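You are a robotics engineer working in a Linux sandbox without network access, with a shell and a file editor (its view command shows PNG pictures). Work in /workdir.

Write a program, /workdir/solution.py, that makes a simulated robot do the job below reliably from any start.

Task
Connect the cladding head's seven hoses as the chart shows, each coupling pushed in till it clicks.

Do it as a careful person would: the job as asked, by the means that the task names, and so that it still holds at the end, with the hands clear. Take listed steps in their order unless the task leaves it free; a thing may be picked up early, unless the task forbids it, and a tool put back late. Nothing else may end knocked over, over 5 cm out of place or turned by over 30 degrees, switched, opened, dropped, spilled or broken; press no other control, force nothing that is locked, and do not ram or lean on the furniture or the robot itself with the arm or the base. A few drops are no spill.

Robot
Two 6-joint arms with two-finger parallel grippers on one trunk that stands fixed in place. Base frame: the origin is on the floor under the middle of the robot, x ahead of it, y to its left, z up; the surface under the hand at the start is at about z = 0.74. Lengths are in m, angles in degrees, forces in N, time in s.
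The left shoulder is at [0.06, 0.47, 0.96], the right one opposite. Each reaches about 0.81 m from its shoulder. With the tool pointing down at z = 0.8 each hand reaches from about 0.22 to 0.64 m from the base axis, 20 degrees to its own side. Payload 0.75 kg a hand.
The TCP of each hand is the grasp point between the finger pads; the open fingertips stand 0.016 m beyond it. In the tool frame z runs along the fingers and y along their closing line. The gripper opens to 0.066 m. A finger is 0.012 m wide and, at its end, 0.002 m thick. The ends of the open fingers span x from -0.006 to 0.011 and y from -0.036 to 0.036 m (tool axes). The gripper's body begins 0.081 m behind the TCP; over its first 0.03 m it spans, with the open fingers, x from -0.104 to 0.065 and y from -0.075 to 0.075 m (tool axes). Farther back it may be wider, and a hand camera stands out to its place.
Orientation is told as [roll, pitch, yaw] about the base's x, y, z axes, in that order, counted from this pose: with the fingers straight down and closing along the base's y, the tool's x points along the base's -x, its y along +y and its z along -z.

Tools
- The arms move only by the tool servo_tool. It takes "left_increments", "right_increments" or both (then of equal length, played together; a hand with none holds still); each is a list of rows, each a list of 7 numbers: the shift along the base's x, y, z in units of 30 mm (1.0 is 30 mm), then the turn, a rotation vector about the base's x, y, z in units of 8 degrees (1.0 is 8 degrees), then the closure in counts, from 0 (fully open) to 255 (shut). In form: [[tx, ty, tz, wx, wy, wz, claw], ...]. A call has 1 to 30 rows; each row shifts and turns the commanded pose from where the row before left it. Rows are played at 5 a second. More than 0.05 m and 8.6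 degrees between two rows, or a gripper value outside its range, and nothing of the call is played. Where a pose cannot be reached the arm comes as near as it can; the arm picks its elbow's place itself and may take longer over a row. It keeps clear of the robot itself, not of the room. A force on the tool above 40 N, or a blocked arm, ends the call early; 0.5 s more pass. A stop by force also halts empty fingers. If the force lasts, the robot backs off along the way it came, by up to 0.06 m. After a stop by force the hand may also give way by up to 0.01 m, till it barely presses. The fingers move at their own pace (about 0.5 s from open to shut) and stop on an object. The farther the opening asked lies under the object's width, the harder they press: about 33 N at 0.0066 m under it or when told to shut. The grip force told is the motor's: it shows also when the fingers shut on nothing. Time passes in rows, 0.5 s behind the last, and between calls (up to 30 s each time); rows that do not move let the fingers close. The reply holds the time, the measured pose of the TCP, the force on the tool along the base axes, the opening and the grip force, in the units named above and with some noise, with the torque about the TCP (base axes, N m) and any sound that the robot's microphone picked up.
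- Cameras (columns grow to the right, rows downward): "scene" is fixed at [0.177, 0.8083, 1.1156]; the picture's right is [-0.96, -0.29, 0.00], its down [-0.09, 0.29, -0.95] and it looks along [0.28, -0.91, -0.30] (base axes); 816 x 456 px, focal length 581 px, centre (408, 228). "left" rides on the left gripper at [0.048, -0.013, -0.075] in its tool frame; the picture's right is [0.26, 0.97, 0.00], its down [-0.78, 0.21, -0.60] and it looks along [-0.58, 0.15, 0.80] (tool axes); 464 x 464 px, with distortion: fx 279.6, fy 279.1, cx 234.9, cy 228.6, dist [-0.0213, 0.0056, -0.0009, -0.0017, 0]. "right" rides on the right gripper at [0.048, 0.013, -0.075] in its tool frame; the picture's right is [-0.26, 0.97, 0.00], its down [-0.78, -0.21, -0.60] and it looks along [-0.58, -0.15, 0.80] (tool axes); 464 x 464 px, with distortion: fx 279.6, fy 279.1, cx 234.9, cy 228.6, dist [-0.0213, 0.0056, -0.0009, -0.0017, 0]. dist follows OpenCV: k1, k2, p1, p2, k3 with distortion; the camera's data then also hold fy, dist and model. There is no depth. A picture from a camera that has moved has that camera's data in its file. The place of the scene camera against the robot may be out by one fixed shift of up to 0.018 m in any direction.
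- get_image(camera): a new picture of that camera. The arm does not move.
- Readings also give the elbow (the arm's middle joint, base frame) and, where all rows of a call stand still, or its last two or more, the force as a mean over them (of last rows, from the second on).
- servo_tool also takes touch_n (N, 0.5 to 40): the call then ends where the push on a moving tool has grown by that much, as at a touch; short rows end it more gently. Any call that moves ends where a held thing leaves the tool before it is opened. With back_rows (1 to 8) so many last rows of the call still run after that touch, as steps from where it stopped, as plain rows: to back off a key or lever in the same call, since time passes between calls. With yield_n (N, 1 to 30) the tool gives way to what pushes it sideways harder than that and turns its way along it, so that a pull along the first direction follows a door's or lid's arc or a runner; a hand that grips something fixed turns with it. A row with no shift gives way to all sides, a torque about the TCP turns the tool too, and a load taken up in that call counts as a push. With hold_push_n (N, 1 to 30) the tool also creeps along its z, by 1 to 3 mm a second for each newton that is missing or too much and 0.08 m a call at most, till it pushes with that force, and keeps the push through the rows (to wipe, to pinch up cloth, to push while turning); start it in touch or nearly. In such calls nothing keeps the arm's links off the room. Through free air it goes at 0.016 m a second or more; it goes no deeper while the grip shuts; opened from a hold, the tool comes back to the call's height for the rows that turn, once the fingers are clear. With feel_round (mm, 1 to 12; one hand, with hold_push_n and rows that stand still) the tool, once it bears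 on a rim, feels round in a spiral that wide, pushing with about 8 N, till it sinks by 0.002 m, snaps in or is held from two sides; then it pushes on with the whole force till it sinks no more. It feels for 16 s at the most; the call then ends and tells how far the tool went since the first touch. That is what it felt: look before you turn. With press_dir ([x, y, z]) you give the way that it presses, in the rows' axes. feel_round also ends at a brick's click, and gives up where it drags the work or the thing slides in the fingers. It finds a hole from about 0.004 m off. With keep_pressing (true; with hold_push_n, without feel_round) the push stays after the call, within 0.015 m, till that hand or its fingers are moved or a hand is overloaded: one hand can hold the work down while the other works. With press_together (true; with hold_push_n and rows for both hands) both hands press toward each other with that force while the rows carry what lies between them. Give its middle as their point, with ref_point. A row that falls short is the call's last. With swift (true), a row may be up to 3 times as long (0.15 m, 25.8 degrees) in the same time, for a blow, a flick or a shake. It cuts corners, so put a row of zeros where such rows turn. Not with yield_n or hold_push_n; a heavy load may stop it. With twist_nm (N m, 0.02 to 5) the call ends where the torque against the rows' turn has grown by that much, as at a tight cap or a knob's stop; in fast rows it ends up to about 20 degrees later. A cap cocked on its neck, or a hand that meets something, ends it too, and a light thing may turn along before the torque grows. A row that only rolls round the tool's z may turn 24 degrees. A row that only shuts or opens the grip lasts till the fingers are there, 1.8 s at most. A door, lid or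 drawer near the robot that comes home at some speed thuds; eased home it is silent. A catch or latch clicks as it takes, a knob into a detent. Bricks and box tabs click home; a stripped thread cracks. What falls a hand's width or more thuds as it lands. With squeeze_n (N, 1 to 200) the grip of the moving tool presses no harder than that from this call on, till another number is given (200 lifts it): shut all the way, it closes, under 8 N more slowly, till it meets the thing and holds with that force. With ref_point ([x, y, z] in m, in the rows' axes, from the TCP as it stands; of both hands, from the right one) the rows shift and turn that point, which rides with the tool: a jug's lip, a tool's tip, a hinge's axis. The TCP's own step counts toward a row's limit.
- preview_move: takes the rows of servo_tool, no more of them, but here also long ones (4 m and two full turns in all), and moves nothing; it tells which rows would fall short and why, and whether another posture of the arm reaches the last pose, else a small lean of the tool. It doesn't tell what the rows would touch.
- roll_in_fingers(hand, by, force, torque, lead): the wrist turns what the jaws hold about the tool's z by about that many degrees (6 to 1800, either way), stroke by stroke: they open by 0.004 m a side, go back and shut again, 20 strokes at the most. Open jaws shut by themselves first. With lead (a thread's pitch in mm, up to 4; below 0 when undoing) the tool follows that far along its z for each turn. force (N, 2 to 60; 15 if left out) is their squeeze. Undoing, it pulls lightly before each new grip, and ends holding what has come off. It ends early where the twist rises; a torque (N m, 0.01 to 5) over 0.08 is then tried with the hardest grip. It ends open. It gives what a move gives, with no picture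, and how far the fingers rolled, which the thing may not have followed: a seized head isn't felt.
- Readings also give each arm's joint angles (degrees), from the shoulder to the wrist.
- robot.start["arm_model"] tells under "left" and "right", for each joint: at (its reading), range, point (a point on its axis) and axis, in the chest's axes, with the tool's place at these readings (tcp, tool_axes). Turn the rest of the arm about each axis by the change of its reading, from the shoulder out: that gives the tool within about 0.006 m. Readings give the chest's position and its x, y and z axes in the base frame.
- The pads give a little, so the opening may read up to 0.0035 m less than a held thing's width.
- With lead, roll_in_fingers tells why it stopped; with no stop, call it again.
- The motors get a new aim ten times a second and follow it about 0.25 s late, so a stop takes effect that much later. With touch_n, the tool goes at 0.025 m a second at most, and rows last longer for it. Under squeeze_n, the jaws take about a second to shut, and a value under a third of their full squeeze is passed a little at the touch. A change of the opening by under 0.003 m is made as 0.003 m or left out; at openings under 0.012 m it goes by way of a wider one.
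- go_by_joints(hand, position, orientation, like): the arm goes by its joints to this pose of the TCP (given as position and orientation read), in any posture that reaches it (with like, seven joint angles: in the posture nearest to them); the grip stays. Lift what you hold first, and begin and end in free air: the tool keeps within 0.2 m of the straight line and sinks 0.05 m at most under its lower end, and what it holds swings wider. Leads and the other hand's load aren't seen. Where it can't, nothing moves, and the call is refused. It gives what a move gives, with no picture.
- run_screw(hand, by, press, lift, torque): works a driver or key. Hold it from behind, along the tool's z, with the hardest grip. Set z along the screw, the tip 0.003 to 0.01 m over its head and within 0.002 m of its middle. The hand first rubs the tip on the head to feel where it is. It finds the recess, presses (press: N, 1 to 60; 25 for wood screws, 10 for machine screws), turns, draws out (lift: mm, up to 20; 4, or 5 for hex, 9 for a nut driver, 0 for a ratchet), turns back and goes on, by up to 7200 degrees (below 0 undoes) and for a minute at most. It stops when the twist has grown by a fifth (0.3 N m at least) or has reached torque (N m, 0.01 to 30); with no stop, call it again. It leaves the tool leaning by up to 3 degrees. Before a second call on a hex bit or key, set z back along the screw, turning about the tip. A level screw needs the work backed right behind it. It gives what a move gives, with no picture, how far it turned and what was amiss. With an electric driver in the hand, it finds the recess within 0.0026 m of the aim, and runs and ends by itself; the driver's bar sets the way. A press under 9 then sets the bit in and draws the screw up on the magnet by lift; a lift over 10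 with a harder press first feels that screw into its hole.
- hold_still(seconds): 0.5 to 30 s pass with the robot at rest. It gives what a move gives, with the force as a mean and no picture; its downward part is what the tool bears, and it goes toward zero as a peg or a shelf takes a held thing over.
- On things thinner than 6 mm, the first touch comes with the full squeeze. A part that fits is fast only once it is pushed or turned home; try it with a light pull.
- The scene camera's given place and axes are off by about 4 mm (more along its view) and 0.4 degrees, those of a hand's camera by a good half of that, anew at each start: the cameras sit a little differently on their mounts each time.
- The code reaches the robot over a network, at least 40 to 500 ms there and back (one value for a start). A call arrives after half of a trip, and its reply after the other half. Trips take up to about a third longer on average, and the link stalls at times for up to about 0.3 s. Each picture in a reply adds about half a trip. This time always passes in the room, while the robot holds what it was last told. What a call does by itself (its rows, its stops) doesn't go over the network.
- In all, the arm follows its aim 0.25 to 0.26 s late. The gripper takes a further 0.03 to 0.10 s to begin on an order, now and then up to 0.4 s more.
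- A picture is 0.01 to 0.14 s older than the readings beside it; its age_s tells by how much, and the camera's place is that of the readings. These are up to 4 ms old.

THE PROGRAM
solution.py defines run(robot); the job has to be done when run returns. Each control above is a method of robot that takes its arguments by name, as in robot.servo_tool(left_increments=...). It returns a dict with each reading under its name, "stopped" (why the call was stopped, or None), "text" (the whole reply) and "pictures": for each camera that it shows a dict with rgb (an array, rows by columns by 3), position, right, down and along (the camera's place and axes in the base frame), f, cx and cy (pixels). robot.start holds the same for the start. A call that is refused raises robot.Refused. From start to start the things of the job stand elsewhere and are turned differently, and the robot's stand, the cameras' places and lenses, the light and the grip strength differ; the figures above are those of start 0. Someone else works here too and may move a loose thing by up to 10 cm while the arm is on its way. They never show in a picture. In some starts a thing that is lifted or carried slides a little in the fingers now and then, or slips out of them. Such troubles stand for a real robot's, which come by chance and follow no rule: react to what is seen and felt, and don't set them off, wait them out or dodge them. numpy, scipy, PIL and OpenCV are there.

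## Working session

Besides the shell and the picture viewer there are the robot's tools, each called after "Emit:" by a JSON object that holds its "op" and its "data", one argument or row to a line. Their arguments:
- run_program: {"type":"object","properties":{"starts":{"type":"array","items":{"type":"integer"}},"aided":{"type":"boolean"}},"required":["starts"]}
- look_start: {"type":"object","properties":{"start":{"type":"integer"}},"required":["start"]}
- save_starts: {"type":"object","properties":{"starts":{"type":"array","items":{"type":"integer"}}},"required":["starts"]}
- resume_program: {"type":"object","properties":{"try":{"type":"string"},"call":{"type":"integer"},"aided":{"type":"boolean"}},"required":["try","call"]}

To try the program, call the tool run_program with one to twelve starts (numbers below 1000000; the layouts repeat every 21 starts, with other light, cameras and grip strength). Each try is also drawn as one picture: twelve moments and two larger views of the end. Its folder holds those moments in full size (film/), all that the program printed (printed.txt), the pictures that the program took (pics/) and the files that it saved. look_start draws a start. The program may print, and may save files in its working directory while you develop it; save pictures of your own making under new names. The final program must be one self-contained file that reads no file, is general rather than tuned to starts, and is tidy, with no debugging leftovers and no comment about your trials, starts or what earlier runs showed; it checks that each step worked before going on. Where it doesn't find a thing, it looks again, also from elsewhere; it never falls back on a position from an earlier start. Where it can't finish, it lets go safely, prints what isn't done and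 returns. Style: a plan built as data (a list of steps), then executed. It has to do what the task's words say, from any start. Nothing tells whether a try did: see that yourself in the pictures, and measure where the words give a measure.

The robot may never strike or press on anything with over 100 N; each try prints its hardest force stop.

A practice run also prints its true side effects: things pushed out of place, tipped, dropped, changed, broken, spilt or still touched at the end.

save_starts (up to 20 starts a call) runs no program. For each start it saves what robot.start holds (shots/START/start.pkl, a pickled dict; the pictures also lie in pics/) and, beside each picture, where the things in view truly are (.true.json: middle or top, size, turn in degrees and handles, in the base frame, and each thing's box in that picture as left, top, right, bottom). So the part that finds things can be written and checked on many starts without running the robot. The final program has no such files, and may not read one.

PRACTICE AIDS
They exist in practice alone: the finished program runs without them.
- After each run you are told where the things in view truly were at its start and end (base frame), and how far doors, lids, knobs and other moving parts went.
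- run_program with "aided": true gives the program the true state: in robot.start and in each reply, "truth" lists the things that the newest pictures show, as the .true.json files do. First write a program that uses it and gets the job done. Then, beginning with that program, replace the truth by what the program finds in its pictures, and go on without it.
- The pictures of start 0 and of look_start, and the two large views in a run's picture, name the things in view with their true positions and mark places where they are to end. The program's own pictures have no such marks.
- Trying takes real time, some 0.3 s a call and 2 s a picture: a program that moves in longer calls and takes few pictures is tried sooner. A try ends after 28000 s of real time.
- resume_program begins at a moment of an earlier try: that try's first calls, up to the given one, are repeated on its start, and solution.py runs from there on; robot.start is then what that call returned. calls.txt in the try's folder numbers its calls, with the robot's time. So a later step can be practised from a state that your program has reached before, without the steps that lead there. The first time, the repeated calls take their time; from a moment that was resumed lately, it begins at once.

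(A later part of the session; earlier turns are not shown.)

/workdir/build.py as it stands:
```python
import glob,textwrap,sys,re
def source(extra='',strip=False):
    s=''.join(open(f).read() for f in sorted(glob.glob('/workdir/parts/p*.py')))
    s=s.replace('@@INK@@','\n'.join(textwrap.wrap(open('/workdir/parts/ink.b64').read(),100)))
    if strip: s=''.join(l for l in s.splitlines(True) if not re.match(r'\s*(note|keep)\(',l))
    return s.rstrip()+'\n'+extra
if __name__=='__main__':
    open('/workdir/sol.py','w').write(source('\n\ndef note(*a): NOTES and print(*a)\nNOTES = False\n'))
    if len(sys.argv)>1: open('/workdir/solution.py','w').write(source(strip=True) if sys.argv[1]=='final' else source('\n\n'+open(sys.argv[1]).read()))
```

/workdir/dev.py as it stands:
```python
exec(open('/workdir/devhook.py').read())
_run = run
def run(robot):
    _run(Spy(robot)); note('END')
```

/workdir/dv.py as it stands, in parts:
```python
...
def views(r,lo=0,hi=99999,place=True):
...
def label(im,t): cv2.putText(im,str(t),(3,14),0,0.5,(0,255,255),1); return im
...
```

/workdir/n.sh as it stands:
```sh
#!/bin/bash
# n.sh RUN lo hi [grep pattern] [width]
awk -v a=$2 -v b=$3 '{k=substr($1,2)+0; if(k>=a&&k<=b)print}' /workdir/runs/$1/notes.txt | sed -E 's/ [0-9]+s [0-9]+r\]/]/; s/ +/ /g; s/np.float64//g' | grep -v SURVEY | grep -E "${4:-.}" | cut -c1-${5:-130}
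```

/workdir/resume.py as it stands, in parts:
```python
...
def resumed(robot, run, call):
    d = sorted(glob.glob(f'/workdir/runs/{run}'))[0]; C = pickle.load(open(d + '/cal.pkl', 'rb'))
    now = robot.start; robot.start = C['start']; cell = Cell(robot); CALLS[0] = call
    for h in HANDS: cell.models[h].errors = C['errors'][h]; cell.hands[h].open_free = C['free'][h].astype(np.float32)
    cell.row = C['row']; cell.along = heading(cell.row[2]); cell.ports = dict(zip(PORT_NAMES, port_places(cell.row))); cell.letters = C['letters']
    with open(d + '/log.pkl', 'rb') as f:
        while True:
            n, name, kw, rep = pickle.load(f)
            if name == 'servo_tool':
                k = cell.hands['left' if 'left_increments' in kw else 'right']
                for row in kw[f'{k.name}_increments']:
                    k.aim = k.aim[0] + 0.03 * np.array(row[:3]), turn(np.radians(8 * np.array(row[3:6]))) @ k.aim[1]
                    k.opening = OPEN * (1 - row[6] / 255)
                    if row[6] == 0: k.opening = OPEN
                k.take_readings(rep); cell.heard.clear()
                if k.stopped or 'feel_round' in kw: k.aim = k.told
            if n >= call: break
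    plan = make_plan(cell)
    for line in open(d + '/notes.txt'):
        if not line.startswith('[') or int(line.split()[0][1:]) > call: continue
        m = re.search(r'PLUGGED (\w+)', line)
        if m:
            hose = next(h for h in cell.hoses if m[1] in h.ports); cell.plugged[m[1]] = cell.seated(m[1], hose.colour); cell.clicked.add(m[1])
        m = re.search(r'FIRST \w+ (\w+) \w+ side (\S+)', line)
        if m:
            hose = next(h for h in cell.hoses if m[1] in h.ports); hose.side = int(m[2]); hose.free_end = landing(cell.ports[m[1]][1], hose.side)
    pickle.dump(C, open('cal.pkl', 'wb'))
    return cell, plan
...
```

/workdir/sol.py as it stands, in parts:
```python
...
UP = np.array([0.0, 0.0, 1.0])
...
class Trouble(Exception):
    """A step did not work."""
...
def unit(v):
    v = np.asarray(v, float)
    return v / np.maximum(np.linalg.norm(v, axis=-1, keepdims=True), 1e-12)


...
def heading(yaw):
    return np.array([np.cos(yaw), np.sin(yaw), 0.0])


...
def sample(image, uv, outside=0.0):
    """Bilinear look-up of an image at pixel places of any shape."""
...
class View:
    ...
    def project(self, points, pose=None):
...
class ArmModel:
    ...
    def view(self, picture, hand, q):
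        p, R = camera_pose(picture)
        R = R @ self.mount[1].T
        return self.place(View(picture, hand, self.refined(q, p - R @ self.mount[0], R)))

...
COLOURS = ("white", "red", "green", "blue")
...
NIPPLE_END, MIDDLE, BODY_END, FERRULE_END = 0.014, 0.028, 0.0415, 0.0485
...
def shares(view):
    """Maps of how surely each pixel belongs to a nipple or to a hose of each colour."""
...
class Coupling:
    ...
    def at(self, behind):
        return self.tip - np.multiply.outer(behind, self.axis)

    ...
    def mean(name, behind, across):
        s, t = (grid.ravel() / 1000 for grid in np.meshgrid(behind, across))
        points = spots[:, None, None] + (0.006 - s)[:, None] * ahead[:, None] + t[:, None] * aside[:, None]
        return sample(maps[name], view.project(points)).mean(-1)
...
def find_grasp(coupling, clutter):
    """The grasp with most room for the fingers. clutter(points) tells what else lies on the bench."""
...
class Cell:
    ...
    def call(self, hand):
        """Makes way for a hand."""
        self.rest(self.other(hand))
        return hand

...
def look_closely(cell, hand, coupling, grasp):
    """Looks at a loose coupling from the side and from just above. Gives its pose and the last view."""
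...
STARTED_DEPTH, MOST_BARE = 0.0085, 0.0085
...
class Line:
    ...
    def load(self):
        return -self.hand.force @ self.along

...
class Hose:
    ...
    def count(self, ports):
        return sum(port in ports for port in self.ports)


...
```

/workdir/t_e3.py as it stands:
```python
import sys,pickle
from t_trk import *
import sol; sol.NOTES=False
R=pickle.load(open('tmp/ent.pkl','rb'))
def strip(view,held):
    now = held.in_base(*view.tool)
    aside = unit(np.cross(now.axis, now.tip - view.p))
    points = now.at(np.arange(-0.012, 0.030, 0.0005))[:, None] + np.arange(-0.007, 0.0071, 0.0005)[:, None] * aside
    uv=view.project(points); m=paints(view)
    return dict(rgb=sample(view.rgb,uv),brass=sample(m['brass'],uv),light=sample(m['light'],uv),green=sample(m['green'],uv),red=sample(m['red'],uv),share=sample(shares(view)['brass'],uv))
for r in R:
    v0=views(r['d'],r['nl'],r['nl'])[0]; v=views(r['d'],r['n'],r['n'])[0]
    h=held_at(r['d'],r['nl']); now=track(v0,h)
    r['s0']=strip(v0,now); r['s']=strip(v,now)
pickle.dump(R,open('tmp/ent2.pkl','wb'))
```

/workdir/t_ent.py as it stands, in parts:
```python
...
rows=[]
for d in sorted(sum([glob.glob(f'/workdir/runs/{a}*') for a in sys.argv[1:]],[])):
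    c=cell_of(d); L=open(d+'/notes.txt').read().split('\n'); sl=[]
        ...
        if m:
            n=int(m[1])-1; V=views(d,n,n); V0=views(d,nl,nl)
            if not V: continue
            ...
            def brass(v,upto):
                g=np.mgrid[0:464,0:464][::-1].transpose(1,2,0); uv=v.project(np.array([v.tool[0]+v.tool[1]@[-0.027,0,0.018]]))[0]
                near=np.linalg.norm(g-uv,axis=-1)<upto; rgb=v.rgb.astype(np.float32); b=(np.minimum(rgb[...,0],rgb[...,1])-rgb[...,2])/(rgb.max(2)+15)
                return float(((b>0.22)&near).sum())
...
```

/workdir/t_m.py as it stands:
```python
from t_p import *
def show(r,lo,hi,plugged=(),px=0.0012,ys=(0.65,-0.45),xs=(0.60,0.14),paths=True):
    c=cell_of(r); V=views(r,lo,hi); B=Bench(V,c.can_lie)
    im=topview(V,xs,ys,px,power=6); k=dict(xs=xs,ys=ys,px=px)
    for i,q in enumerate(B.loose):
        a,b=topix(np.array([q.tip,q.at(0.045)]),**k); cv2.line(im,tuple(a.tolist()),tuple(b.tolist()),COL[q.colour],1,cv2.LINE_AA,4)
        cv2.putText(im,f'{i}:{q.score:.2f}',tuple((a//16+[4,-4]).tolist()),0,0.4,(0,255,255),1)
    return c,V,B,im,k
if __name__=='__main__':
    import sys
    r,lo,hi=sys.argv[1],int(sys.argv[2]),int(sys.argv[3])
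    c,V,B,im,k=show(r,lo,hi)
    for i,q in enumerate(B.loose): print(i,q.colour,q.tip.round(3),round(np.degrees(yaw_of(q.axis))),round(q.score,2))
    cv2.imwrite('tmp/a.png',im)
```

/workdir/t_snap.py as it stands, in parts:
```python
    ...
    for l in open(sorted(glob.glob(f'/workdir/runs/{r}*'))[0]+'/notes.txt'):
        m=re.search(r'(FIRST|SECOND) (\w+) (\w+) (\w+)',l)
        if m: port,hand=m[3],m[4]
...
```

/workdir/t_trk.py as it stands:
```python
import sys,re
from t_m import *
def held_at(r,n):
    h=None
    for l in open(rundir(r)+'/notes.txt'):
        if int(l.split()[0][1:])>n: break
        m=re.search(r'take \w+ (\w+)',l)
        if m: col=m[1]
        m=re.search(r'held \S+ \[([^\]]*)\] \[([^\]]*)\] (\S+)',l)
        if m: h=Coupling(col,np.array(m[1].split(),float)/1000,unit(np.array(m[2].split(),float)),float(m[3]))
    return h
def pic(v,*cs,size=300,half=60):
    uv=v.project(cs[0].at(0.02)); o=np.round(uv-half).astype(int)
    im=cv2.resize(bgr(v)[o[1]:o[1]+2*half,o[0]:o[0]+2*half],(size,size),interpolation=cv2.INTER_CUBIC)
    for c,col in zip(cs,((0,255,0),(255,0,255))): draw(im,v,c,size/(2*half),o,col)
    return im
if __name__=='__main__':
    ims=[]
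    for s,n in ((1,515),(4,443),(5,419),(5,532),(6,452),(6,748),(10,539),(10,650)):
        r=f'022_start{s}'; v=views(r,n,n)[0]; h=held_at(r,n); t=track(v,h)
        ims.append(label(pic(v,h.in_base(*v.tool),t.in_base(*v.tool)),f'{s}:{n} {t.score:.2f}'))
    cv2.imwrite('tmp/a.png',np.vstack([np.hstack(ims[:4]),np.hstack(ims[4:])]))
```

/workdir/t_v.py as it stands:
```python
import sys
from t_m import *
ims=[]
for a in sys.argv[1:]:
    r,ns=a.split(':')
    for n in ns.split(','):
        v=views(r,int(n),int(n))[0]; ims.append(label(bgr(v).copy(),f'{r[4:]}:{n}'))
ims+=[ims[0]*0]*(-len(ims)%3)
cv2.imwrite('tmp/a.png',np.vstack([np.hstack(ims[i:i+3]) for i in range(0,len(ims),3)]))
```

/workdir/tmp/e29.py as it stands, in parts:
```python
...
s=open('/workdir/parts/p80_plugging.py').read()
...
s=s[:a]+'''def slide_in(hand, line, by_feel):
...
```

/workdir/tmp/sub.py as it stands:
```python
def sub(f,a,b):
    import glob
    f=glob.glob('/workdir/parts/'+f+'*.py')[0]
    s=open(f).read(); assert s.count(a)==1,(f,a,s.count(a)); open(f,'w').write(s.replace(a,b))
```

View /workdir/tmp/a.png

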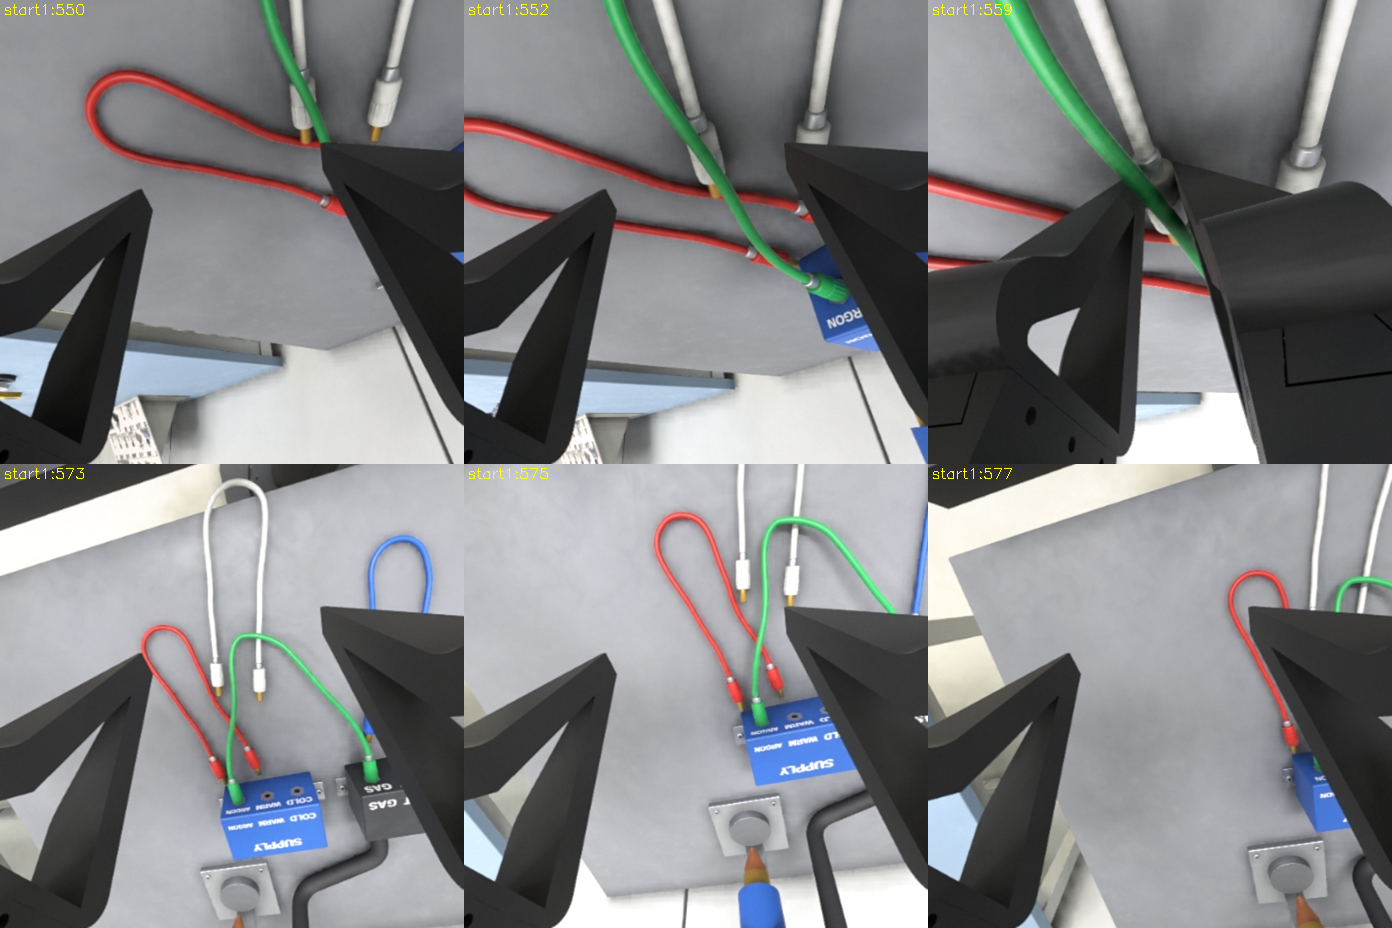

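```bash
cd /workdir && cat > t_cov.py <<'E'
import sys,re,pickle
from t_trk import *
import sol; sol.NOTES=False
rows=[]
for d in sorted(sum([glob.glob(f'/workdir/runs/{a}*') for a in sys.argv[1:]],[])):
    L=open(d+'/notes.txt').read().split('\n'); done=set(); close=[]
    for i,l in enumerate(L):
        m=re.search(r'PLUGGED (\w+)',l)
        if m: done.add(m[1])
        if re.search('FIRST|SECOND',l): close=[]
        m=re.match(r'\[(\d+) .* close ',l)
        if m: close.append(int(m[1]))
        m=re.match(r'\[(\d+) .* take (\w+) (\w+) \[([^\]]*)\] (\S+) slope (\S+) score (\S+) hold (\S+)',l)
        if m:
            col=m[3]; sl=float(m[6]); c=Coupling(col,np.array(m[4].split(),float),heading(np.radians(float(m[5])))*np.sqrt(1-sl*sl)+sl*UP); hold=float(m[8])
            fixed={k for k,ps in (('green',['ARGON','GAS']),('blue',['COLD','IN']),('red',['WARM','OUT']),('white','1B'),('white','2D'),('white','3A'),('white','4C')) if all(p in done for p in ps)}-{col}
            if not fixed: continue
            V=[views(d,n,n)[0] for n in close]
            aside=unit(np.cross(UP,c.axis))
            pts=c.at(hold+np.linspace(-0.006,0.006,5))+(np.arange(0.008,0.036,0.002)[:,None,None,None]*UP+np.arange(-0.009,0.0091,0.0015)[:,None,None]*aside)
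            val=max(np.min([sample(shares(v)[k],v.project(pts)) for v in V],0).mean(-1).max() for k in fixed)
            nxt=next((x for x in L[i+1:] if re.search('TROUBLE|PLUGGED|FIRST|SECOND',x)),''); held=next((x for x in L[i+1:i+4] if 'held' in x),'')
            rows.append((val,d[-11:],close,col,c.tip.round(3),held[-10:],re.sub(r'^\[.*?\] ','',nxt)[:50]))
print(len(rows))
for r in sorted(rows,key=lambda r:-r[0])[:40]: print(round(float(r[0]),2),*r[1:])
E
time python3 t_cov.py 028 029 022
```

```text
510
1.0 /022_start1 [642, 644] white [ 0.439 -0.267  0.747] .26 ] 0.24 TROUBLE the coupling can't be made out in the fing
0.99 /029_start1 [550, 552] white [ 0.442 -0.274  0.747]  0.39 0.44 TROUBLE stopped in row 7 (right hand): the force o
0.98 029_start15 [721, 723] blue [0.506 0.007 0.747]  0.24 0.16 TROUBLE the coupling can't be made out in the fing
0.85 /022_start9 [547, 549] white [ 0.451 -0.186  0.747] 0.269] 0.2 TROUBLE the coupling can't be made out in the fing
0.6 028_start15 [883, 885] blue [0.446 0.215 0.747]  TROUBLE the fingers missed the coupling's body
0.6 028_start15 [732, 734] white [ 0.448 -0.236  0.747]  0.45 0.41 FIRST white A left side 1 curl 1 giver left cost 0
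0.58 029_start12 [681, 683] blue [ 0.519 -0.106  0.747]  0.68 0.64 PLUGGED COLD
0.57 028_start12 [947, 949] blue [ 0.521 -0.096  0.747]  TROUBLE the fingers met something on their way dow
0.52 028_start12 [1009, 1011] blue [ 0.521 -0.096  0.747]  TROUBLE the fingers met something on their way dow
0.45 /022_start6 [580, 582] white [ 0.447 -0.279  0.747] .256] 0.48 FIRST white 3 left side -1 curl -1 giver left cost
0.45 /028_start5 [1105, 1107] red [ 0.404 -0.387  0.743]  TROUBLE the fingers missed the coupling's body
0.41 028_start15 [920, 922] blue [0.464 0.209 0.747] ] 0.7 0.92 FIRST blue COLD right side 1 curl 1 giver right co
0.39 /029_start5 [665, 667] blue [ 0.521 -0.204  0.747]  0.45 0.47 PLUGGED IN
0.28 /028_start5 [902, 904] blue [ 0.336 -0.317  0.762]  0.62 0.88 PLUGGED COLD
0.23 /029_start5 [720, 722] blue [ 0.315 -0.338  0.745]  0.54 0.82 PLUGGED COLD
0.21 029_start16 [685, 687] blue [ 0.526 -0.038  0.747]  0.42 0.27 PLUGGED IN
0.21 /022_start1 [804, 806] blue [ 0.52  -0.047  0.747] .361] 0.45 PLUGGED IN
0.2 028_start16 [1010, 1012] blue [ 0.529 -0.039  0.747]  0.38 0.23 PLUGGED IN
0.2 /022_start5 [664, 666] blue [ 0.521 -0.208  0.747] .362] 0.65 PLUGGED IN
0.17 /029_start2 [727, 729] blue [0.451 0.003 0.747]  0.59 0.69 PLUGGED IN
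0.14 028_start17 [785, 787] blue [ 0.509 -0.173  0.747]  0.71 0.97 PLUGGED COLD
0.1 /022_start8 [586, 588] blue [ 0.472 -0.116  0.747] .261] 0.65 PLUGGED COLD
0.09 /028_start5 [847, 849] blue [ 0.521 -0.203  0.747]  0.46 0.44 PLUGGED IN
0.09 022_start10 [810, 812] blue [ 0.487 -0.184  0.747] .265] 0.75 PLUGGED IN
0.08 029_start10 [1035, 1037] blue [ 0.487 -0.184  0.747]  0.72 0.84 PLUGGED IN
0.08 /022_start9 [709, 711] blue [ 0.463 -0.066  0.747] .261] 0.58 PLUGGED COLD
0.07 /028_start5 [1010, 1012] red [ 0.315 -0.408  0.757]  0.62 0.95 TROUBLE the coupling has shifted too far in the fi
0.07 /022_start5 [775, 777] red [ 0.413 -0.469  0.747] .26 ] 0.66 PLUGGED WARM
0.05 029_start12 [904, 906] red [0.368 0.067 0.744]  0.56 0.59 TROUBLE the coupling slipped out of the fingers
0.04 029_start18 [535, 537] white [ 0.437 -0.231  0.747]  0.71 0.82 FIRST white 3 left side -1 curl -1 giver left cost
0.03 029_start12 [944, 946] red [0.404 0.059 0.744]  0.54 0.42 PLUGGED WARM
0.03 /022_start6 [768, 770] blue [ 0.414 -0.311  0.747] .255] 0.59 PLUGGED COLD
0.03 028_start19 [865, 867] blue [ 0.294 -0.144  0.747] ] 0.6 0.77 PLUGGED COLD
0.02 029_start20 [747, 749] blue [ 0.46  -0.038  0.747]  0.71 0.84 PLUGGED IN
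0.02 028_start18 [801, 803] white [ 0.437 -0.232  0.747] ] 0.8 0.97 FIRST white A left side 1 curl 1 giver left cost -
0.02 028_start18 [1346, 1348] red [ 0.523 -0.321  0.747]  0.65 0.59 PLUGGED WARM
0.02 022_start20 [745, 747] blue [ 0.46  -0.039  0.747] .254] 0.68 PLUGGED IN
0.02 028_start18 [1219, 1221] blue [ 0.538 -0.15   0.747]  0.66 0.62 PLUGGED COLD
0.02 /029_start1 [747, 749] blue [ 0.504 -0.101  0.747]  0.69 0.84 PLUGGED COLD
0.02 /022_start5 [719, 721] blue [ 0.319 -0.369  0.747] .254] 0.55 PLUGGED COLD
real	1m19.509s
user	1m15.204s
sys	0m2.429s
```

```bash
cd /workdir && ./n.sh 029_start10 590 960 "FIRST|SECOND|take|held|line|entered|TROUBLE|PLUGGED|regrip|port|AGAIN|since" 150
```

```text
[591] line C 0.028 moved [ 0.3 -0. -0.4] -0.3 score 0.72 hole [-0. -0.1 -0.1]
[594] line C 0.013 moved [ 0.3 -0. -0.4] -0.2 score 0.65 hole [-0.2 0.3 -0.3]
[605] entered? True 8.6 bare 4.2 load 14.5 feel False
[611] regrip 0.0047 [1.5 2.6 0. ]
[617] PLUGGED C
[629] FIRST white A right side 1 curl 1 giver right cost 10.6 at [ 0.4623 -0.3293 0.747 ] of 2
[634] take right white [ 0.4624 -0.3293 0.747 ] 33 slope -0.0 score 0.89 hold 0.019 0.015 0.012
[641] held 0.0125 [-18.3 0.7 13.7] [-0.988 0.01 0.156] 0.88 1.0
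[649] line A 0.028 moved [-1.4 -0. -7.5] -12.9 score 0.22 hole False
[649] TROUBLE the coupling has shifted too far in the fingers
[678] FIRST white 3 left side -1 curl -1 giver left cost 3.3 at [ 0.419 -0.0944 0.7468] of 2
[682] take left white [ 0.4198 -0.0932 0.7471] -72 slope -0.0 score 0.81 hold 0.026 0.015 0.015
[689] held 0.0125 [-23. -0.7 25.7] [-0.887 -0.005 0.462] 0.79 0.87
[697] line 3 0.028 moved [-2.9 0. -6.8] -13.1 score 0.65 hole [0.1 0.3 0.4]
[700] line 3 0.013 moved [-2.7 0. -7. ] -14.3 score 0.69 hole [ 0.4 -0.1 0.6]
[707] entered? False 0.3 bare 14.5 load 10.7 feel False
[714] line 3 0.028 moved [-0.1 0.1 -0.6] -1.1 score 0.74 hole [0.5 0.2 0.8]
[717] line 3 0.013 moved [-0.1 0. -0.5] -0.8 score 0.64 hole [0.5 0.2 0.7]
[723] entered? False 0.5 bare 13.9 load 12.0 feel False
[729] line 3 0.028 moved [ 0.7 -0. -2.2] -4.6 score 0.64 hole [0.5 0.2 0.8]
[732] line 3 0.013 moved [-0.3 -0. -1. ] -2.1 score 0.54 hole [ 0.7 -0.2 0.8]
[736] >> stopped in row 5 (left hand): it sank and bears again, or is held from two sides; the commanded pose is now the measured one ['the left tool 
[737] entered? True 6.6 bare 8.2 load -0.1 feel True
[743] regrip 0.0043 [-0.9 0.1 -0.1]
[749] PLUGGED 3
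[761] TROUBLE the hose's free end can't be taken up
[785] SECOND white A left giver left cost 4.7 at [0.3788 0.0655 0.7473] -119
[789] take left white [0.3713 0.0577 0.7471] -126 slope -0.0 score 0.45 hold 0.03 0.009 0.015
[796] held 0.0125 [-33.4 -2.6 24.9] [-0.961 -0.095 0.261] 0.27 0.04
[802] line A 0.028 moved [-0.2 0. 0.5] 1.0 score 0.27 hole False
[805] line A 0.013 moved [-0.2 0. 0.5] 1.0 score 0.28 hole False
[813] entered? False 1.1 bare 12.3 load 10.7 feel False
[819] line A 0.028 moved [ 0.4 0. -1.2] -1.4 score 0.35 hole False
[822] line A 0.013 moved [ 0.5 0. -1.6] -2.1 score 0.29 hole False
[831] entered? False 0.2 bare 13.3 load 12.8 feel False
[837] line A 0.028 moved [ 0.4 0. -1.5] -2.1 score 0.26 hole False
[840] line A 0.013 moved [ 0.4 0. -1.6] -2.3 score 0.25 hole [0.4 0.5 0.4]
[844] >> stopped in row 5 (left hand): it sank and bears again, or is held from two sides; the commanded pose is now the measured one ['the left tool 
[845] entered? True 25.5 bare 0.9 load -2.7 feel True
[850] regrip 0.0 [ 3.1 -3.6 -2.2]
[852] in port A 18.2 0.15
[852] TROUBLE the coupling did not click
[855] in port A -0.5 0.11
[880] SECOND white A left giver left cost 4.1 at [0.4822 0.021 0.747 ] -64
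[885] take left white [0.4876 0.0247 0.7472] -38 slope -0.0 score 0.4 hold 0.03 0.015 0.015
[892] held 0.0125 [-28.9 -1.8 18.3] [-0.965 -0.039 0.258] 0.32 0.05
[898] line A 0.028 moved [0.1 0. 0.3] 1.2 score 0.29 hole False
[901] line A 0.013 moved [0. 0. 0.6] 1.8 score 0.28 hole False
[909] entered? False 3.7 bare 13.5 load 6.1 feel False
[916] line A 0.028 moved [-0.2 0. -0.5] -0.6 score 0.26 hole [0.2 0.3 0.4]
[919] line A 0.013 moved [-0.1 0. -0.5] -0.5 score 0.23 hole [0.3 0.3 0.4]
[927] entered? False 0.7 bare 11.9 load 13.2 feel False
[933] line A 0.028 moved [2. 0. 1.7] 5.1 score 0.49 hole False
[936] line A 0.013 moved [2.1 0. 1.3] 4.4 score 0.45 hole False
[940] >> stopped in row 5 (left hand): it sank and bears again, or is held from two sides; the commanded pose is now the measured one ['the left tool 
[941] entered? False 4.7 bare 0.6 load -0.4 feel True
[947] line A 0.028 moved [ 3.9 -0. 1.3] 4.1 score 0.1 hole [ 0. -0.2 0.1]
[947] TROUBLE the coupling has shifted too far in the fingers
[953] in port A 11.1 0.09
```

```bash
cd /workdir && ./n.sh 029_start14 395 460 "FIRST|SECOND|take|held|line|entered|TROUBLE|PLUGGED|regrip|port|AGAIN|since" 150; echo; ./n.sh 029_start14 715 830 "FIRST|SECOND|take|held|line|entered|TROUBLE|PLUGGED|regrip|port|AGAIN|since" 150; echo; ./n.sh 029_start2 410 430 "take|held|line|entered|TROUBLE" 150;  ./n.sh 029_start5 500 525 "take|held|line|entered|TROUBLE" 150; echo; ./n.sh 029_start3 85 225 "FIRST|SECOND|take|held|line|close|TROUBLE|PLUGGED|AGAIN" 150
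```

```text
[396] regrip 0.0044 [ 2.8 -1.4 0. ]
[403] PLUGGED 1
[415] FIRST white C left side 1 curl 1 giver left cost -1.3 at [0.4318 0.1812 0.7466] of 4
[420] take left white [0.4312 0.1821 0.747 ] -47 slope -0.0 score 0.84 hold 0.03 0.015 0.015
[427] held 0.0125 [-30.4 1.5 20.5] [-0.965 0.019 0.261] 0.35 0.71
[434] line C 0.028 moved [-5.8 -0. -6.6] -13.3 score 0.33 hole [-0.2 0.4 -0.5]
[437] line C 0.013 moved [-5.3 0. -7.1] -13.9 score 0.32 hole [-0.3 0.7 -0.6]
[448] entered? False 5.7 bare 16.2 load 15.1 feel False
[454] line C 0.028 moved [-0.6 0. -6.5] -11.6 score 0.44 hole [-0.4 0.4 -0.7]
[454] TROUBLE the coupling has shifted too far in the fingers
[460] in port C 15.1 0.15

[717] take left white [0.3553 0.251 0.7432] 108 slope -0.26 score 0.86 hold 0.019 0.015 0.011
[724] held 0.0126 [-17.6 1.1 14.5] [-0.969 -0.01 0.247] 0.64 0.8
[730] line 3 0.028 moved [-0.1 0. 0.1] -0.5 score 0.62 hole [-0.4 0.5 -0.5]
[733] line 3 0.013 moved [-0.1 -0. 0. ] -0.6 score 0.57 hole [-0.6 0.9 -0.7]
[743] entered? False 9.0 bare 11.9 load 14.3 feel False
[750] line 3 0.028 moved [-4. -0. -2.1] -5.2 score 0.43 hole [-0.5 0.6 -0.6]
[753] line 3 0.013 moved [-7. -0. 1.5] -0.2 score 0.47 hole [-0.6 0.7 -0.6]
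[756] line 3 0.013 moved [-6.8 -0. 1.3] -0.4 score 0.5 hole [-0.7 1.1 -0.8]
[766] entered? False 8.8 bare 13.1 load 16.3 feel False
[773] line 3 0.028 moved [-7.7 -0. 2. ] 0.5 score 0.59 hole [-0.5 0.6 -0.6]
[776] line 3 0.013 moved [-7.6 -0. 2. ] 0.6 score 0.57 hole [-0.5 0.7 -0.6]
[780] >> None ['the left tool went since the first touch: [0.0067, 0.0, 0.0005]']
[781] entered? False 11.9 bare 12.5 load 9.4 feel True
[789] line 3 0.028 moved [-8.6 -0. 2.1] 0.6 score 0.59 hole [-0.4 0.6 -0.5]
[792] line 3 0.013 moved [-8.5 -0. 2.2] 0.6 score 0.55 hole [-0.4 0.6 -0.4]
[798] entered? False 1.7 bare 14.4 load 10.1 feel False
[804] line 3 0.028 moved [-0.4 -0. 0.6] -0.1 score 0.63 hole [-0.4 0.6 -0.6]
[807] line 3 0.013 moved [-0.3 -0. 0.5] -0.0 score 0.56 hole [-0.5 0.7 -0.5]
[811] >> stopped in row 5 (left hand): it sank and bears again, or is held from two sides; the commanded pose is now the measured one ['the left tool 
[812] entered? False 10.7 bare 12.7 load 6.4 feel True
[817] TROUBLE the nipple did not go into the port
[823] in port 3 13.4 0.12

[415] take left white [0.4315 0.3186 0.747 ] -8 slope -0.0 score 0.88 hold 0.022 0.013 0.015
[422] held 0.0125 [-20.2 -1.7 13.9] [-0.987 -0.015 0.16 ] 0.84 0.99
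[429] line 4 0.028 moved [ 0.6 0. -10.3] -17.8 score 0.53 hole [-0.3 0.2 -0.4]
[429] TROUBLE the coupling has shifted too far in the fingers
[510] take right white [ 0.4119 -0.3121 0.7472] 25 slope -0.0 score 0.98 hold 0.026 0.015 0.015
[517] held 0.0126 [-25.6 1. 12.6] [-0.997 0.008 0.076] 0.88 1.0
[524] line A 0.028 moved [ 0.7 0. -9.5] -18.3 score 0.86 hole [ 0.3 -0.6 0.3]
[524] TROUBLE the coupling has shifted too far in the fingers

[96] SECOND green ARGON right giver right cost 5.6 at [0.4965 0.0903 0.7469] 66
[98] close [0.4966 0.0913 0.7468] -0.01 0.48
[100] close [0.4964 0.0886 0.7447] -0.19 0.63
[100] take right green [0.4964 0.0886 0.7447] 59 slope -0.19 score 0.63 hold 0.03 0.015 0.015
[101] TROUBLE the fingers can't get at the coupling
[127] SECOND green ARGON right giver right cost 6.1 at [0.4965 0.0907 0.747 ] 66
[130] close [0.4957 0.0922 0.7468] -0.0 0.46
[132] close [0.4962 0.0887 0.7447] -0.19 0.6
[132] take right green [0.4962 0.0887 0.7447] 59 slope -0.19 score 0.6 hold 0.03 0.015 0.015
[133] TROUBLE the fingers can't get at the coupling
[159] SECOND green ARGON right giver right cost 6.1 at [0.4964 0.0908 0.747 ] 66
[162] close [0.4962 0.092 0.7468] -0.0 0.47
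[164] close [0.4963 0.0884 0.7445] -0.2 0.62
[164] take right green [0.4963 0.0884 0.7445] 59 slope -0.2 score 0.62 hold 0.03 0.015 0.015
[165] TROUBLE the fingers can't get at the coupling
[191] AGAIN GAS 1
[200] held 0.0126 [-28. 0.8 17.5] [-0.963 0.022 0.27 ] 0.07 0.0
[215] line GAS 0.028 moved [-3.5 -0. -3. ] -6.2 score 0.2 hole [-0.4 -0.6 -0.9]
[218] line GAS 0.013 moved [-3.5 -0. -3. ] -6.1 score 0.2 hole [-0.6 -0.8 -1. ]
[218] TROUBLE the coupling has shifted too far in the fingers
```

```bash
cd /workdir && cat > t_e4.py <<'E'
import sys
from t_trk import *
cols=[]
for a in sys.argv[1:]:
  r,ns=a.split(':')
  for k in ns.split(','):
    v=views(r,int(k),int(k))[0]
    uv=v.project(np.array([v.tool[0]+v.tool[1]@[-0.020,0,0.018]]))[0]; o=np.round(uv-60).astype(int)
    crop=lambda im: cv2.resize(im[o[1]:o[1]+120,o[0]:o[0]+120],(220,220),interpolation=cv2.INTER_CUBIC)
    cols.append(np.vstack([label(crop(bgr(v)),f"{r[4:]}:{k}"),crop(np.dstack([(shares(v)['brass']*255).astype(np.uint8)]*3))]))
while len(cols)%6: cols.append(cols[0]*0)
cv2.imwrite('tmp/a.png',np.vstack([np.hstack(cols[i:i+6]) for i in range(0,len(cols),6)]))
E
python3 t_e4.py 029_start14:733,743,766,781,812,448 029_start10:796,805,813,892,901,909
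```

```text
(no output)
```

View /workdir/tmp/a.png

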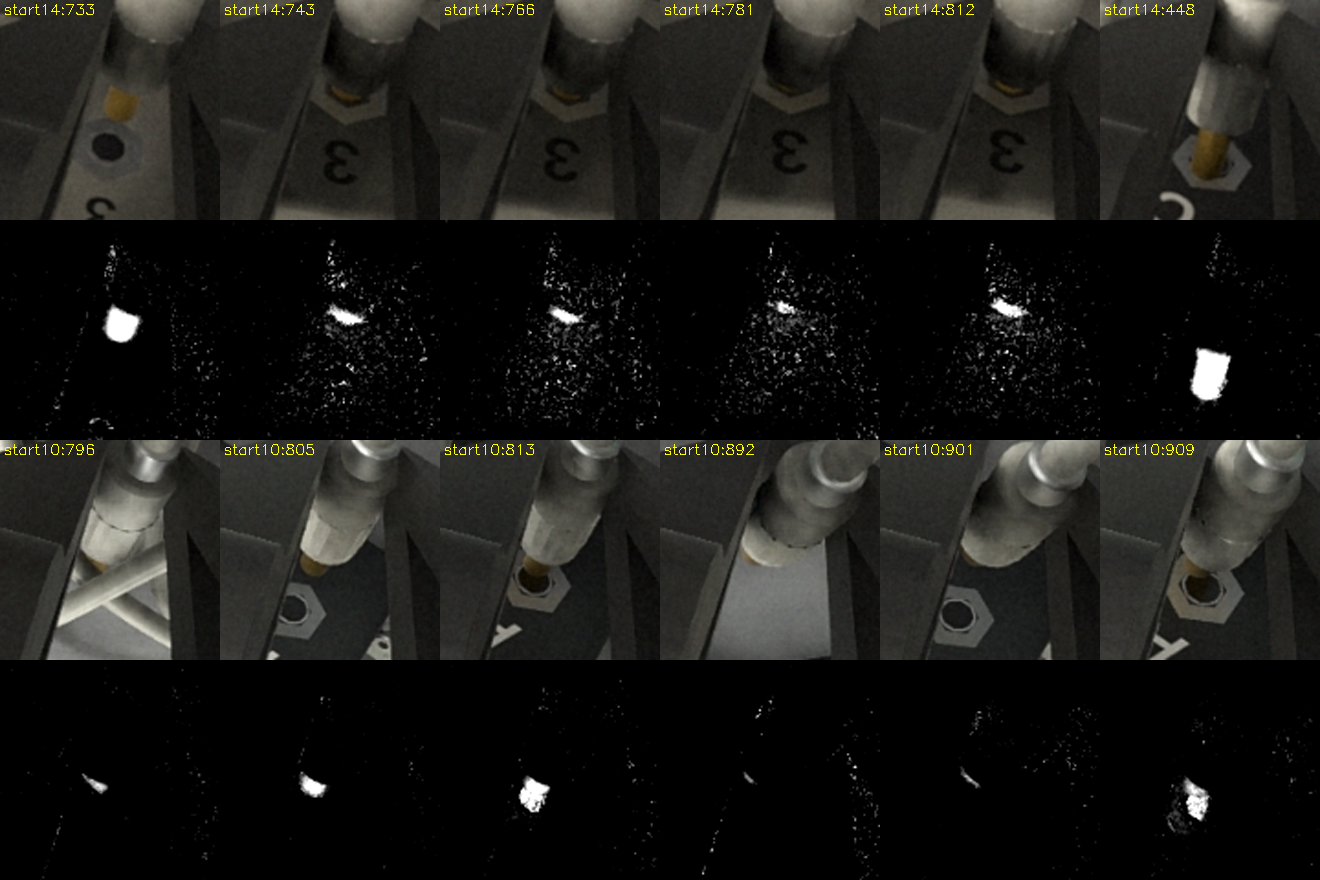

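```bash
cd /workdir && sed -i 's/entered\\? (True |False )?(\\S+) .\*score (\\S+) feel (\\w+)/entered\\? (True |False )?(\\S+) .*(?:score|load) (\\S+) feel (\\w+)/' t_ent.py && grep -n "entered" t_ent.py && sed -i "s/r\['s0'\]=strip(v0,now)/r['now']=(now.score,now.nipple,now.axis[2]); r['s0']=strip(v0,now)/" t_e3.py && python3 t_ent.py 022 028 029 && python3 t_e3.py && cat > t_e5.py <<'E'
import pickle,numpy as np,cv2
R=pickle.load(open('/workdir/tmp/ent2.pkl','rb'))
def L1(s): return np.clip(s['share'].sum(1)/6,0,1).sum()*0.5
def mk(k,t):
    def L(s): return (cv2.blur(s['share'],k).max(1)>t).sum()*0.5
    L.__name__=f'{k},{t}'; return L
for r in R:
    r['known']=abs(r['true'][1])<12 and r['true'][2]>-25
    if '029' in r['d']: r['kin']=r['pic']
for f in (L1,mk((7,3),0.6),mk((7,3),0.75),mk((5,3),0.85)):
    print(f.__name__)
    for lo,hi in ((-9,2.5),(2.5,4.5),(4.5,6.5),(6.5,15)):
        S=[r for r in R if r['known'] and lo<r['true'][0]<=hi]
        print('  ',lo,hi,len(S),'after',np.percentile([f(r['s']) for r in S],[0,2,5,50,95,98,100]).round(1))
    for ok in (True,False):
        S=[r for r in R if not r['known'] and r['ok']==ok]
        print('   unknown',ok,len(S),'after',np.percentile([f(r['s']) for r in S],[0,2,5,50,95,98,100]).round(1))
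for lo,hi in ((0,0.45),(0.45,0.6),(0.6,0.8),(0.8,1.0),(1.0,3)):
    S=[r for r in R if lo<=r['now'][0]+r['now'][1]<hi]
    print(lo,hi,len(S),np.mean([r['ok'] or (r['known'] and r['true'][0]>5) for r in S]).round(2))
E
python3 t_e5.py
```

```text
12:        m=re.match(r'\[(\d+) .*entered\? (True |False )?(\S+) .*(?:score|load) (\S+) feel (\w+)',l)
450
L1
   -9 2.5 57 after [ 7.7  9.5 10.2 12.7 20.8 21.6 22.3]
   2.5 4.5 8 after [ 8.1  8.2  8.4 10.2 12.3 12.3 12.4]
   4.5 6.5 27 after [ 0.4  1.6  2.8  6.   8.1  9.4 10.7]
   6.5 15 240 after [0.  0.  0.  2.9 5.6 6.5 8. ]
   unknown True 93 after [ 0.   0.1  0.2  2.4  7.3  8.8 12. ]
   unknown False 25 after [ 0.1  4.2  8.6 11.7 19.  19.6 19.6]
(7, 3),0.6
   -9 2.5 57 after [ 7.   8.5  8.5 11.  19.2 20.4 20.5]
   2.5 4.5 8 after [ 6.   6.2  6.5  8.8 11.1 11.4 11.5]
   4.5 6.5 27 after [0.  0.  0.  4.  6.8 7.5 8. ]
   6.5 15 240 after [0.  0.  0.  1.  3.  4.  5.5]
   unknown True 93 after [0.  0.  0.  1.  3.5 3.5 4. ]
   unknown False 25 after [ 0.   2.2  4.8 10.  17.7 18.8 19. ]
(7, 3),0.75
   -9 2.5 57 after [ 6.   8.   8.  10.5 18.8 20.  20.5]
   2.5 4.5 8 after [ 5.5  5.6  5.8  8.  10.6 10.9 11. ]
   4.5 6.5 27 after [0.  0.  0.  3.5 6.  7.  8. ]
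   6.5 15 240 after [0.  0.  0.  0.2 2.5 3.5 5. ]
   unknown True 93 after [0.  0.  0.  0.  3.  3.1 3.5]
   unknown False 25 after [ 0.   1.7  3.8  9.5 16.7 17.5 17.5]
(5, 3),0.85
   -9 2.5 57 after [ 5.5  7.5  7.5 10.5 18.7 19.9 20. ]
   2.5 4.5 8 after [ 5.   5.2  5.5  7.8 10.1 10.4 10.5]
   4.5 6.5 27 after [0.  0.  0.  3.  5.8 7.  8. ]
   6.5 15 240 after [0.  0.  0.  0.  2.5 3.  4.5]
   unknown True 93 after [0.  0.  0.  0.  2.5 3.  3. ]
   unknown False 25 after [ 0.   1.7  3.7  9.5 15.8 17.  17.5]
0 0.45 2 0.5
0.45 0.6 14 0.64
0.6 0.8 66 0.77
0.8 1.0 102 0.81
1.0 3 266 0.82
```

```bash
cd /workdir && sed -i "s/n=int(m\[1\])-1; V=/n=int(m[1])-('bare' not in l); V=/" t_ent.py && python3 t_ent.py 029 && python3 t_e3.py && python3 t_e5.py | sed -n '8,14p' && cat > tmp/e31.py <<'E'
from sub import sub
sub('p40','''    widths = sample(shares(view)["brass"], view.project(strip)).sum(1) * step
    return np.minimum(widths / 0.003, 1).sum() * step
''','''    brass = cv2.blur(sample(shares(view)["brass"], view.project(strip)), (7, 3))
    return (brass.max(1) > 0.6).sum() * step
''')
sub('p80','STARTED_DEPTH, MOST_BARE = 0.0085, 0.0085','STARTED_DEPTH, MOST_BARE = 0.0085, 0.0068')
sub('p80','entered = bare < MOST_BARE and depth > 0.005','entered = bare < MOST_BARE and 0.005 < depth < 0.018')
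sub('p80','if bare > MOST_BARE + 0.002:','if bare > MOST_BARE + 0.0015:')
sub('p70','''Gives its pose and the last view."""''','''Gives its pose and the views."""''')
sub('p70','''    return coupling, view

''','''    return coupling, views


def overlaid(views, coupling, hold, colour):
    """Whether a hose of a colour runs over a coupling so that the fingers would shut round both."""
    heights, shifts = np.arange(0.008, 0.036, 0.002), np.linspace(-0.009, 0.009, 13)
    lines = (coupling.at(hold + np.linspace(-0.006, 0.006, 5)) + heights[:, None, None, None] * UP
             + shifts[:, None, None] * unit(np.cross(UP, coupling.axis)))
    return np.min([sample(shares(view)[colour], view.project(lines)) for view in views], 0).mean(-1).max() > 0.75

''')
sub('p70','''    coupling, view = look_closely(cell, cell.call(hand), coupling, grasp)
    grasp = find_grasp(coupling, lambda points: sum(
        sample(shares(view)[colour], view.project(points)) for colour in COLOURS))
''','''    coupling, views = look_closely(cell, cell.call(hand), coupling, grasp)
    grasp = find_grasp(coupling, lambda points: sum(
        sample(shares(views[-1])[colour], views[-1].project(points)) for colour in COLOURS))
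    fast = {hose.colour for hose in cell.hoses if hose.count(cell.plugged) == 2} - {coupling.colour}
    if any(overlaid(views, coupling, grasp.hold, colour) for colour in fast):
        cell.missed.append(coupling.at(MIDDLE))
        raise Trouble("a plugged hose lies over the coupling")
''')
E
cd tmp && python3 e31.py && cd .. && python3 build.py dev.py && python3 -c "import sol"; ./n.sh 029_start3 48 60 . 150; ./n.sh 029_start10 365 417 "FIRST|SECOND|take|close|TROUBLE" 150;  ./n.sh 029_start20 425 440 "FIRST|SECOND|take|close|TROUBLE" 150; ./n.sh 029_start12 790 960 "FIRST|SECOND|take|held|TROUBLE|PLUG" 150
```

```text
202
(7, 3),0.6
   -9 2.5 21 after [ 0.   2.4  6.  10.5 14.5 14.8 15. ]
   2.5 4.5 2 after [0.5 0.6 0.7 2.2 3.8 3.9 4. ]
   4.5 6.5 5 after [2.  2.  2.  2.5 5.5 5.8 6. ]
   6.5 15 119 after [0.  0.  0.  1.5 3.5 3.5 3.5]
   unknown True 48 after [0.  0.  0.  0.5 4.  4.  4. ]
   unknown False 7 after [ 2.   2.1  2.2  3.5 11.5 11.8 12. ]
[50] down [-1.1 -1.2 -0.9] [-2.3 1.1 1. ]
[52] held 0.0126 [-29.4 -1.1 19. ] [-0.966 -0.005 0.257] 0.53 0.78
[54] >> None ['heard: thud']
[59] line GAS 0.028 moved [-0.7 0. -1.8] -3.4 score 0.41 hole [-0.3 -0. -0.5]
[370] SECOND white 1 left giver left cost 0.1 at [0.2458 0.1444 0.7463] 97
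[373] close [0.2468 0.1463 0.7456] -0.03 0.94
[375] close [0.2463 0.1475 0.7453] 0.02 0.95
[375] take left white [0.2467 0.1459 0.7471] 97 slope -0.0 score 0.93 hold 0.03 0.015 0.015
[380] TROUBLE the fingers met something on their way down
[406] SECOND white 1 left giver left cost 0.1 at [0.2457 0.1448 0.7463] 97
[409] close [0.2469 0.1463 0.7459] -0.02 0.94
[411] close [0.2465 0.147 0.7456] -0.0 0.95
[411] take left white [0.2468 0.1459 0.747 ] 97 slope -0.0 score 0.95 hold 0.03 0.015 0.015
[416] TROUBLE the fingers met something on their way down
[435] FIRST white C left side 1 curl 1 giver left cost -3.7 at [0.5357 0.0111 0.7468] of 4
[438] close [0.5357 0.0108 0.747 ] -0.01 0.8
[438] TROUBLE the fingers can't get at the coupling
[792] PLUGGED IN
[804] FIRST red OUT right side -1 curl -1 giver right cost 2.7 at [ 0.4158 -0.3185 0.7467] of 2
[809] take right red [ 0.4166 -0.3194 0.7472] -72 slope -0.0 score 0.87 hold 0.03 0.015 0.013
[816] held 0.0124 [-28.7 1. 19.8] [-0.966 0.008 0.259] 0.58 0.87
[817] >> stopped in row 3 (right hand): the held thing left the tool; the commanded pose is now the measured one ['stopped in row 3 (right hand): the 
[817] TROUBLE the coupling slipped out of the fingers
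[844] FIRST red OUT right side -1 curl -1 giver right cost 1.7 at [ 0.3748 -0.3184 0.7473] of 2
[849] take right red [ 0.374 -0.3209 0.7514] -101 slope 0.14 score 0.88 hold 0.03 0.013 0.015
[856] held 0.0124 [-29.6 0.6 20.8] [-0.966 0.005 0.258] 0.61 0.92
[889] PLUGGED OUT
[901] SECOND red WARM right giver right cost 2.6 at [0.3686 0.0671 0.7469] 109
[906] take right red [0.3682 0.0667 0.7444] 107 slope -0.09 score 0.86 hold 0.03 0.015 0.015
[913] held 0.0124 [-29.1 0.6 22.2] [-0.933 -0.004 0.359] 0.56 0.59
[914] >> stopped in row 3 (right hand): the held thing left the tool; the commanded pose is now the measured one ['stopped in row 3 (right hand): the 
[914] TROUBLE the coupling slipped out of the fingers
[941] SECOND red WARM right giver right cost 2.5 at [0.4031 0.0597 0.7473] 97
[946] take right red [0.4037 0.0591 0.744 ] 92 slope -0.14 score 0.81 hold 0.03 0.015 0.015
[953] held 0.0124 [-27.2 0.5 25.3] [-0.893 -0.007 0.451] 0.54 0.42
```

```bash
cd /workdir && python3 t_v.py 029_start3:98,100,200 029_start10:376,378,414
```

```text
Traceback (most recent call last):
  File "/workdir/t_v.py", line 7, in <module>
    v=views(r,int(n),int(n))[0]; ims.append(label(bgr(v).copy(),f'{r[4:]}:{n}'))
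      ~~~~~~~~~~~~~~~~~~~~~~^^^
IndexError: list index out of range
```

```bash
cd /workdir && python3 t_v.py 029_start3:98,100,200 029_start10:373,375,411; python3 - <<'E'
import pickle,numpy as np
L=[]
with open('/workdir/runs/029_start10/log.pkl','rb') as f:
    while True:
        try: L.append(pickle.load(f))
        except EOFError: break
for n,name,kw,r in L:
    if 374<=n<=381 and name=='servo_tool':
        h='left' if 'left_increments' in kw else 'right'; rows=np.array(kw[h+'_increments'])
        print(n,h,len(rows),(rows[:,:3].sum(0)*30).round(0),rows[-1,6],r[h+'_position'],r[h+'_orientation'],r[h+'_force'],r[h+'_joint angles'])
E
./n.sh 029_start10 416 450 "FIRST|SECOND|take|close|down|TROUBLE" 150
```

```text
374 left 2 [-44.   7. -30.] 0.0 [0.2559, 0.0995, 0.7966] [-3.6, -13.4, 98.0] [1.6, -3.5, -1.3] [65.6, 34.8, 0.0, 92.4, -8.0, 64.8, 167.2]
376 left 1 [0. 0. 0.] 139.0 [0.2555, 0.1002, 0.7965] [-3.6, -13.3, 98.1] [1.8, -2.7, -0.6] [65.6, 34.7, 0.0, 92.7, -7.9, 64.5, 167.3]
377 left 2 [  1.   0. -27.] 139.0 [0.256, 0.1007, 0.7787] [-3.3, -14.0, 96.8] [-0.8, 2.7, 1.9] [65.5, 37.1, 0.0, 92.5, -8.2, 63.0, 166.5]
378 left 2 [ -3.   7. -12.] 139.0 [0.2553, 0.1038, 0.7686] [-3.5, -14.4, 96.9] [1.0, -0.8, 1.4] [65.6, 38.1, 0.0, 93.0, -8.6, 61.8, 167.0]
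379 left 2 [-0.  2. -8.] 139.0 [0.2536, 0.1043, 0.7645] [-3.2, -14.4, 97.0] [-0.3, -1.1, 1.4] [65.6, 38.5, 0.0, 93.4, -8.4, 61.2, 167.1]
380 left 2 [ 1.  2. -9.] 139.0 [0.2535, 0.1046, 0.7642] [-3.2, -14.4, 97.0] [0.0, 0.1, 1.2] [65.6, 38.5, 0.0, 93.4, -8.4, 61.2, 167.1]
381 left 3 [  4. -23.  71.] 139.0 [0.2587, 0.0892, 0.8203] [-3.3, -14.3, 97.8] [-0.6, -0.3, -2.3] [65.8, 34.4, 0.0, 87.8, -7.6, 70.7, 166.4]
[416] TROUBLE the fingers met something on their way down
[442] SECOND white 1 left giver left cost 0.1 at [0.2457 0.1446 0.7464] 97
[445] close [0.2471 0.1461 0.7461] -0.02 0.95
[447] close [0.2463 0.1475 0.7449] 0.0 0.95
[447] take left white [0.2467 0.1457 0.7471] 97 slope -0.0 score 0.93 hold 0.03 0.015 0.015
```

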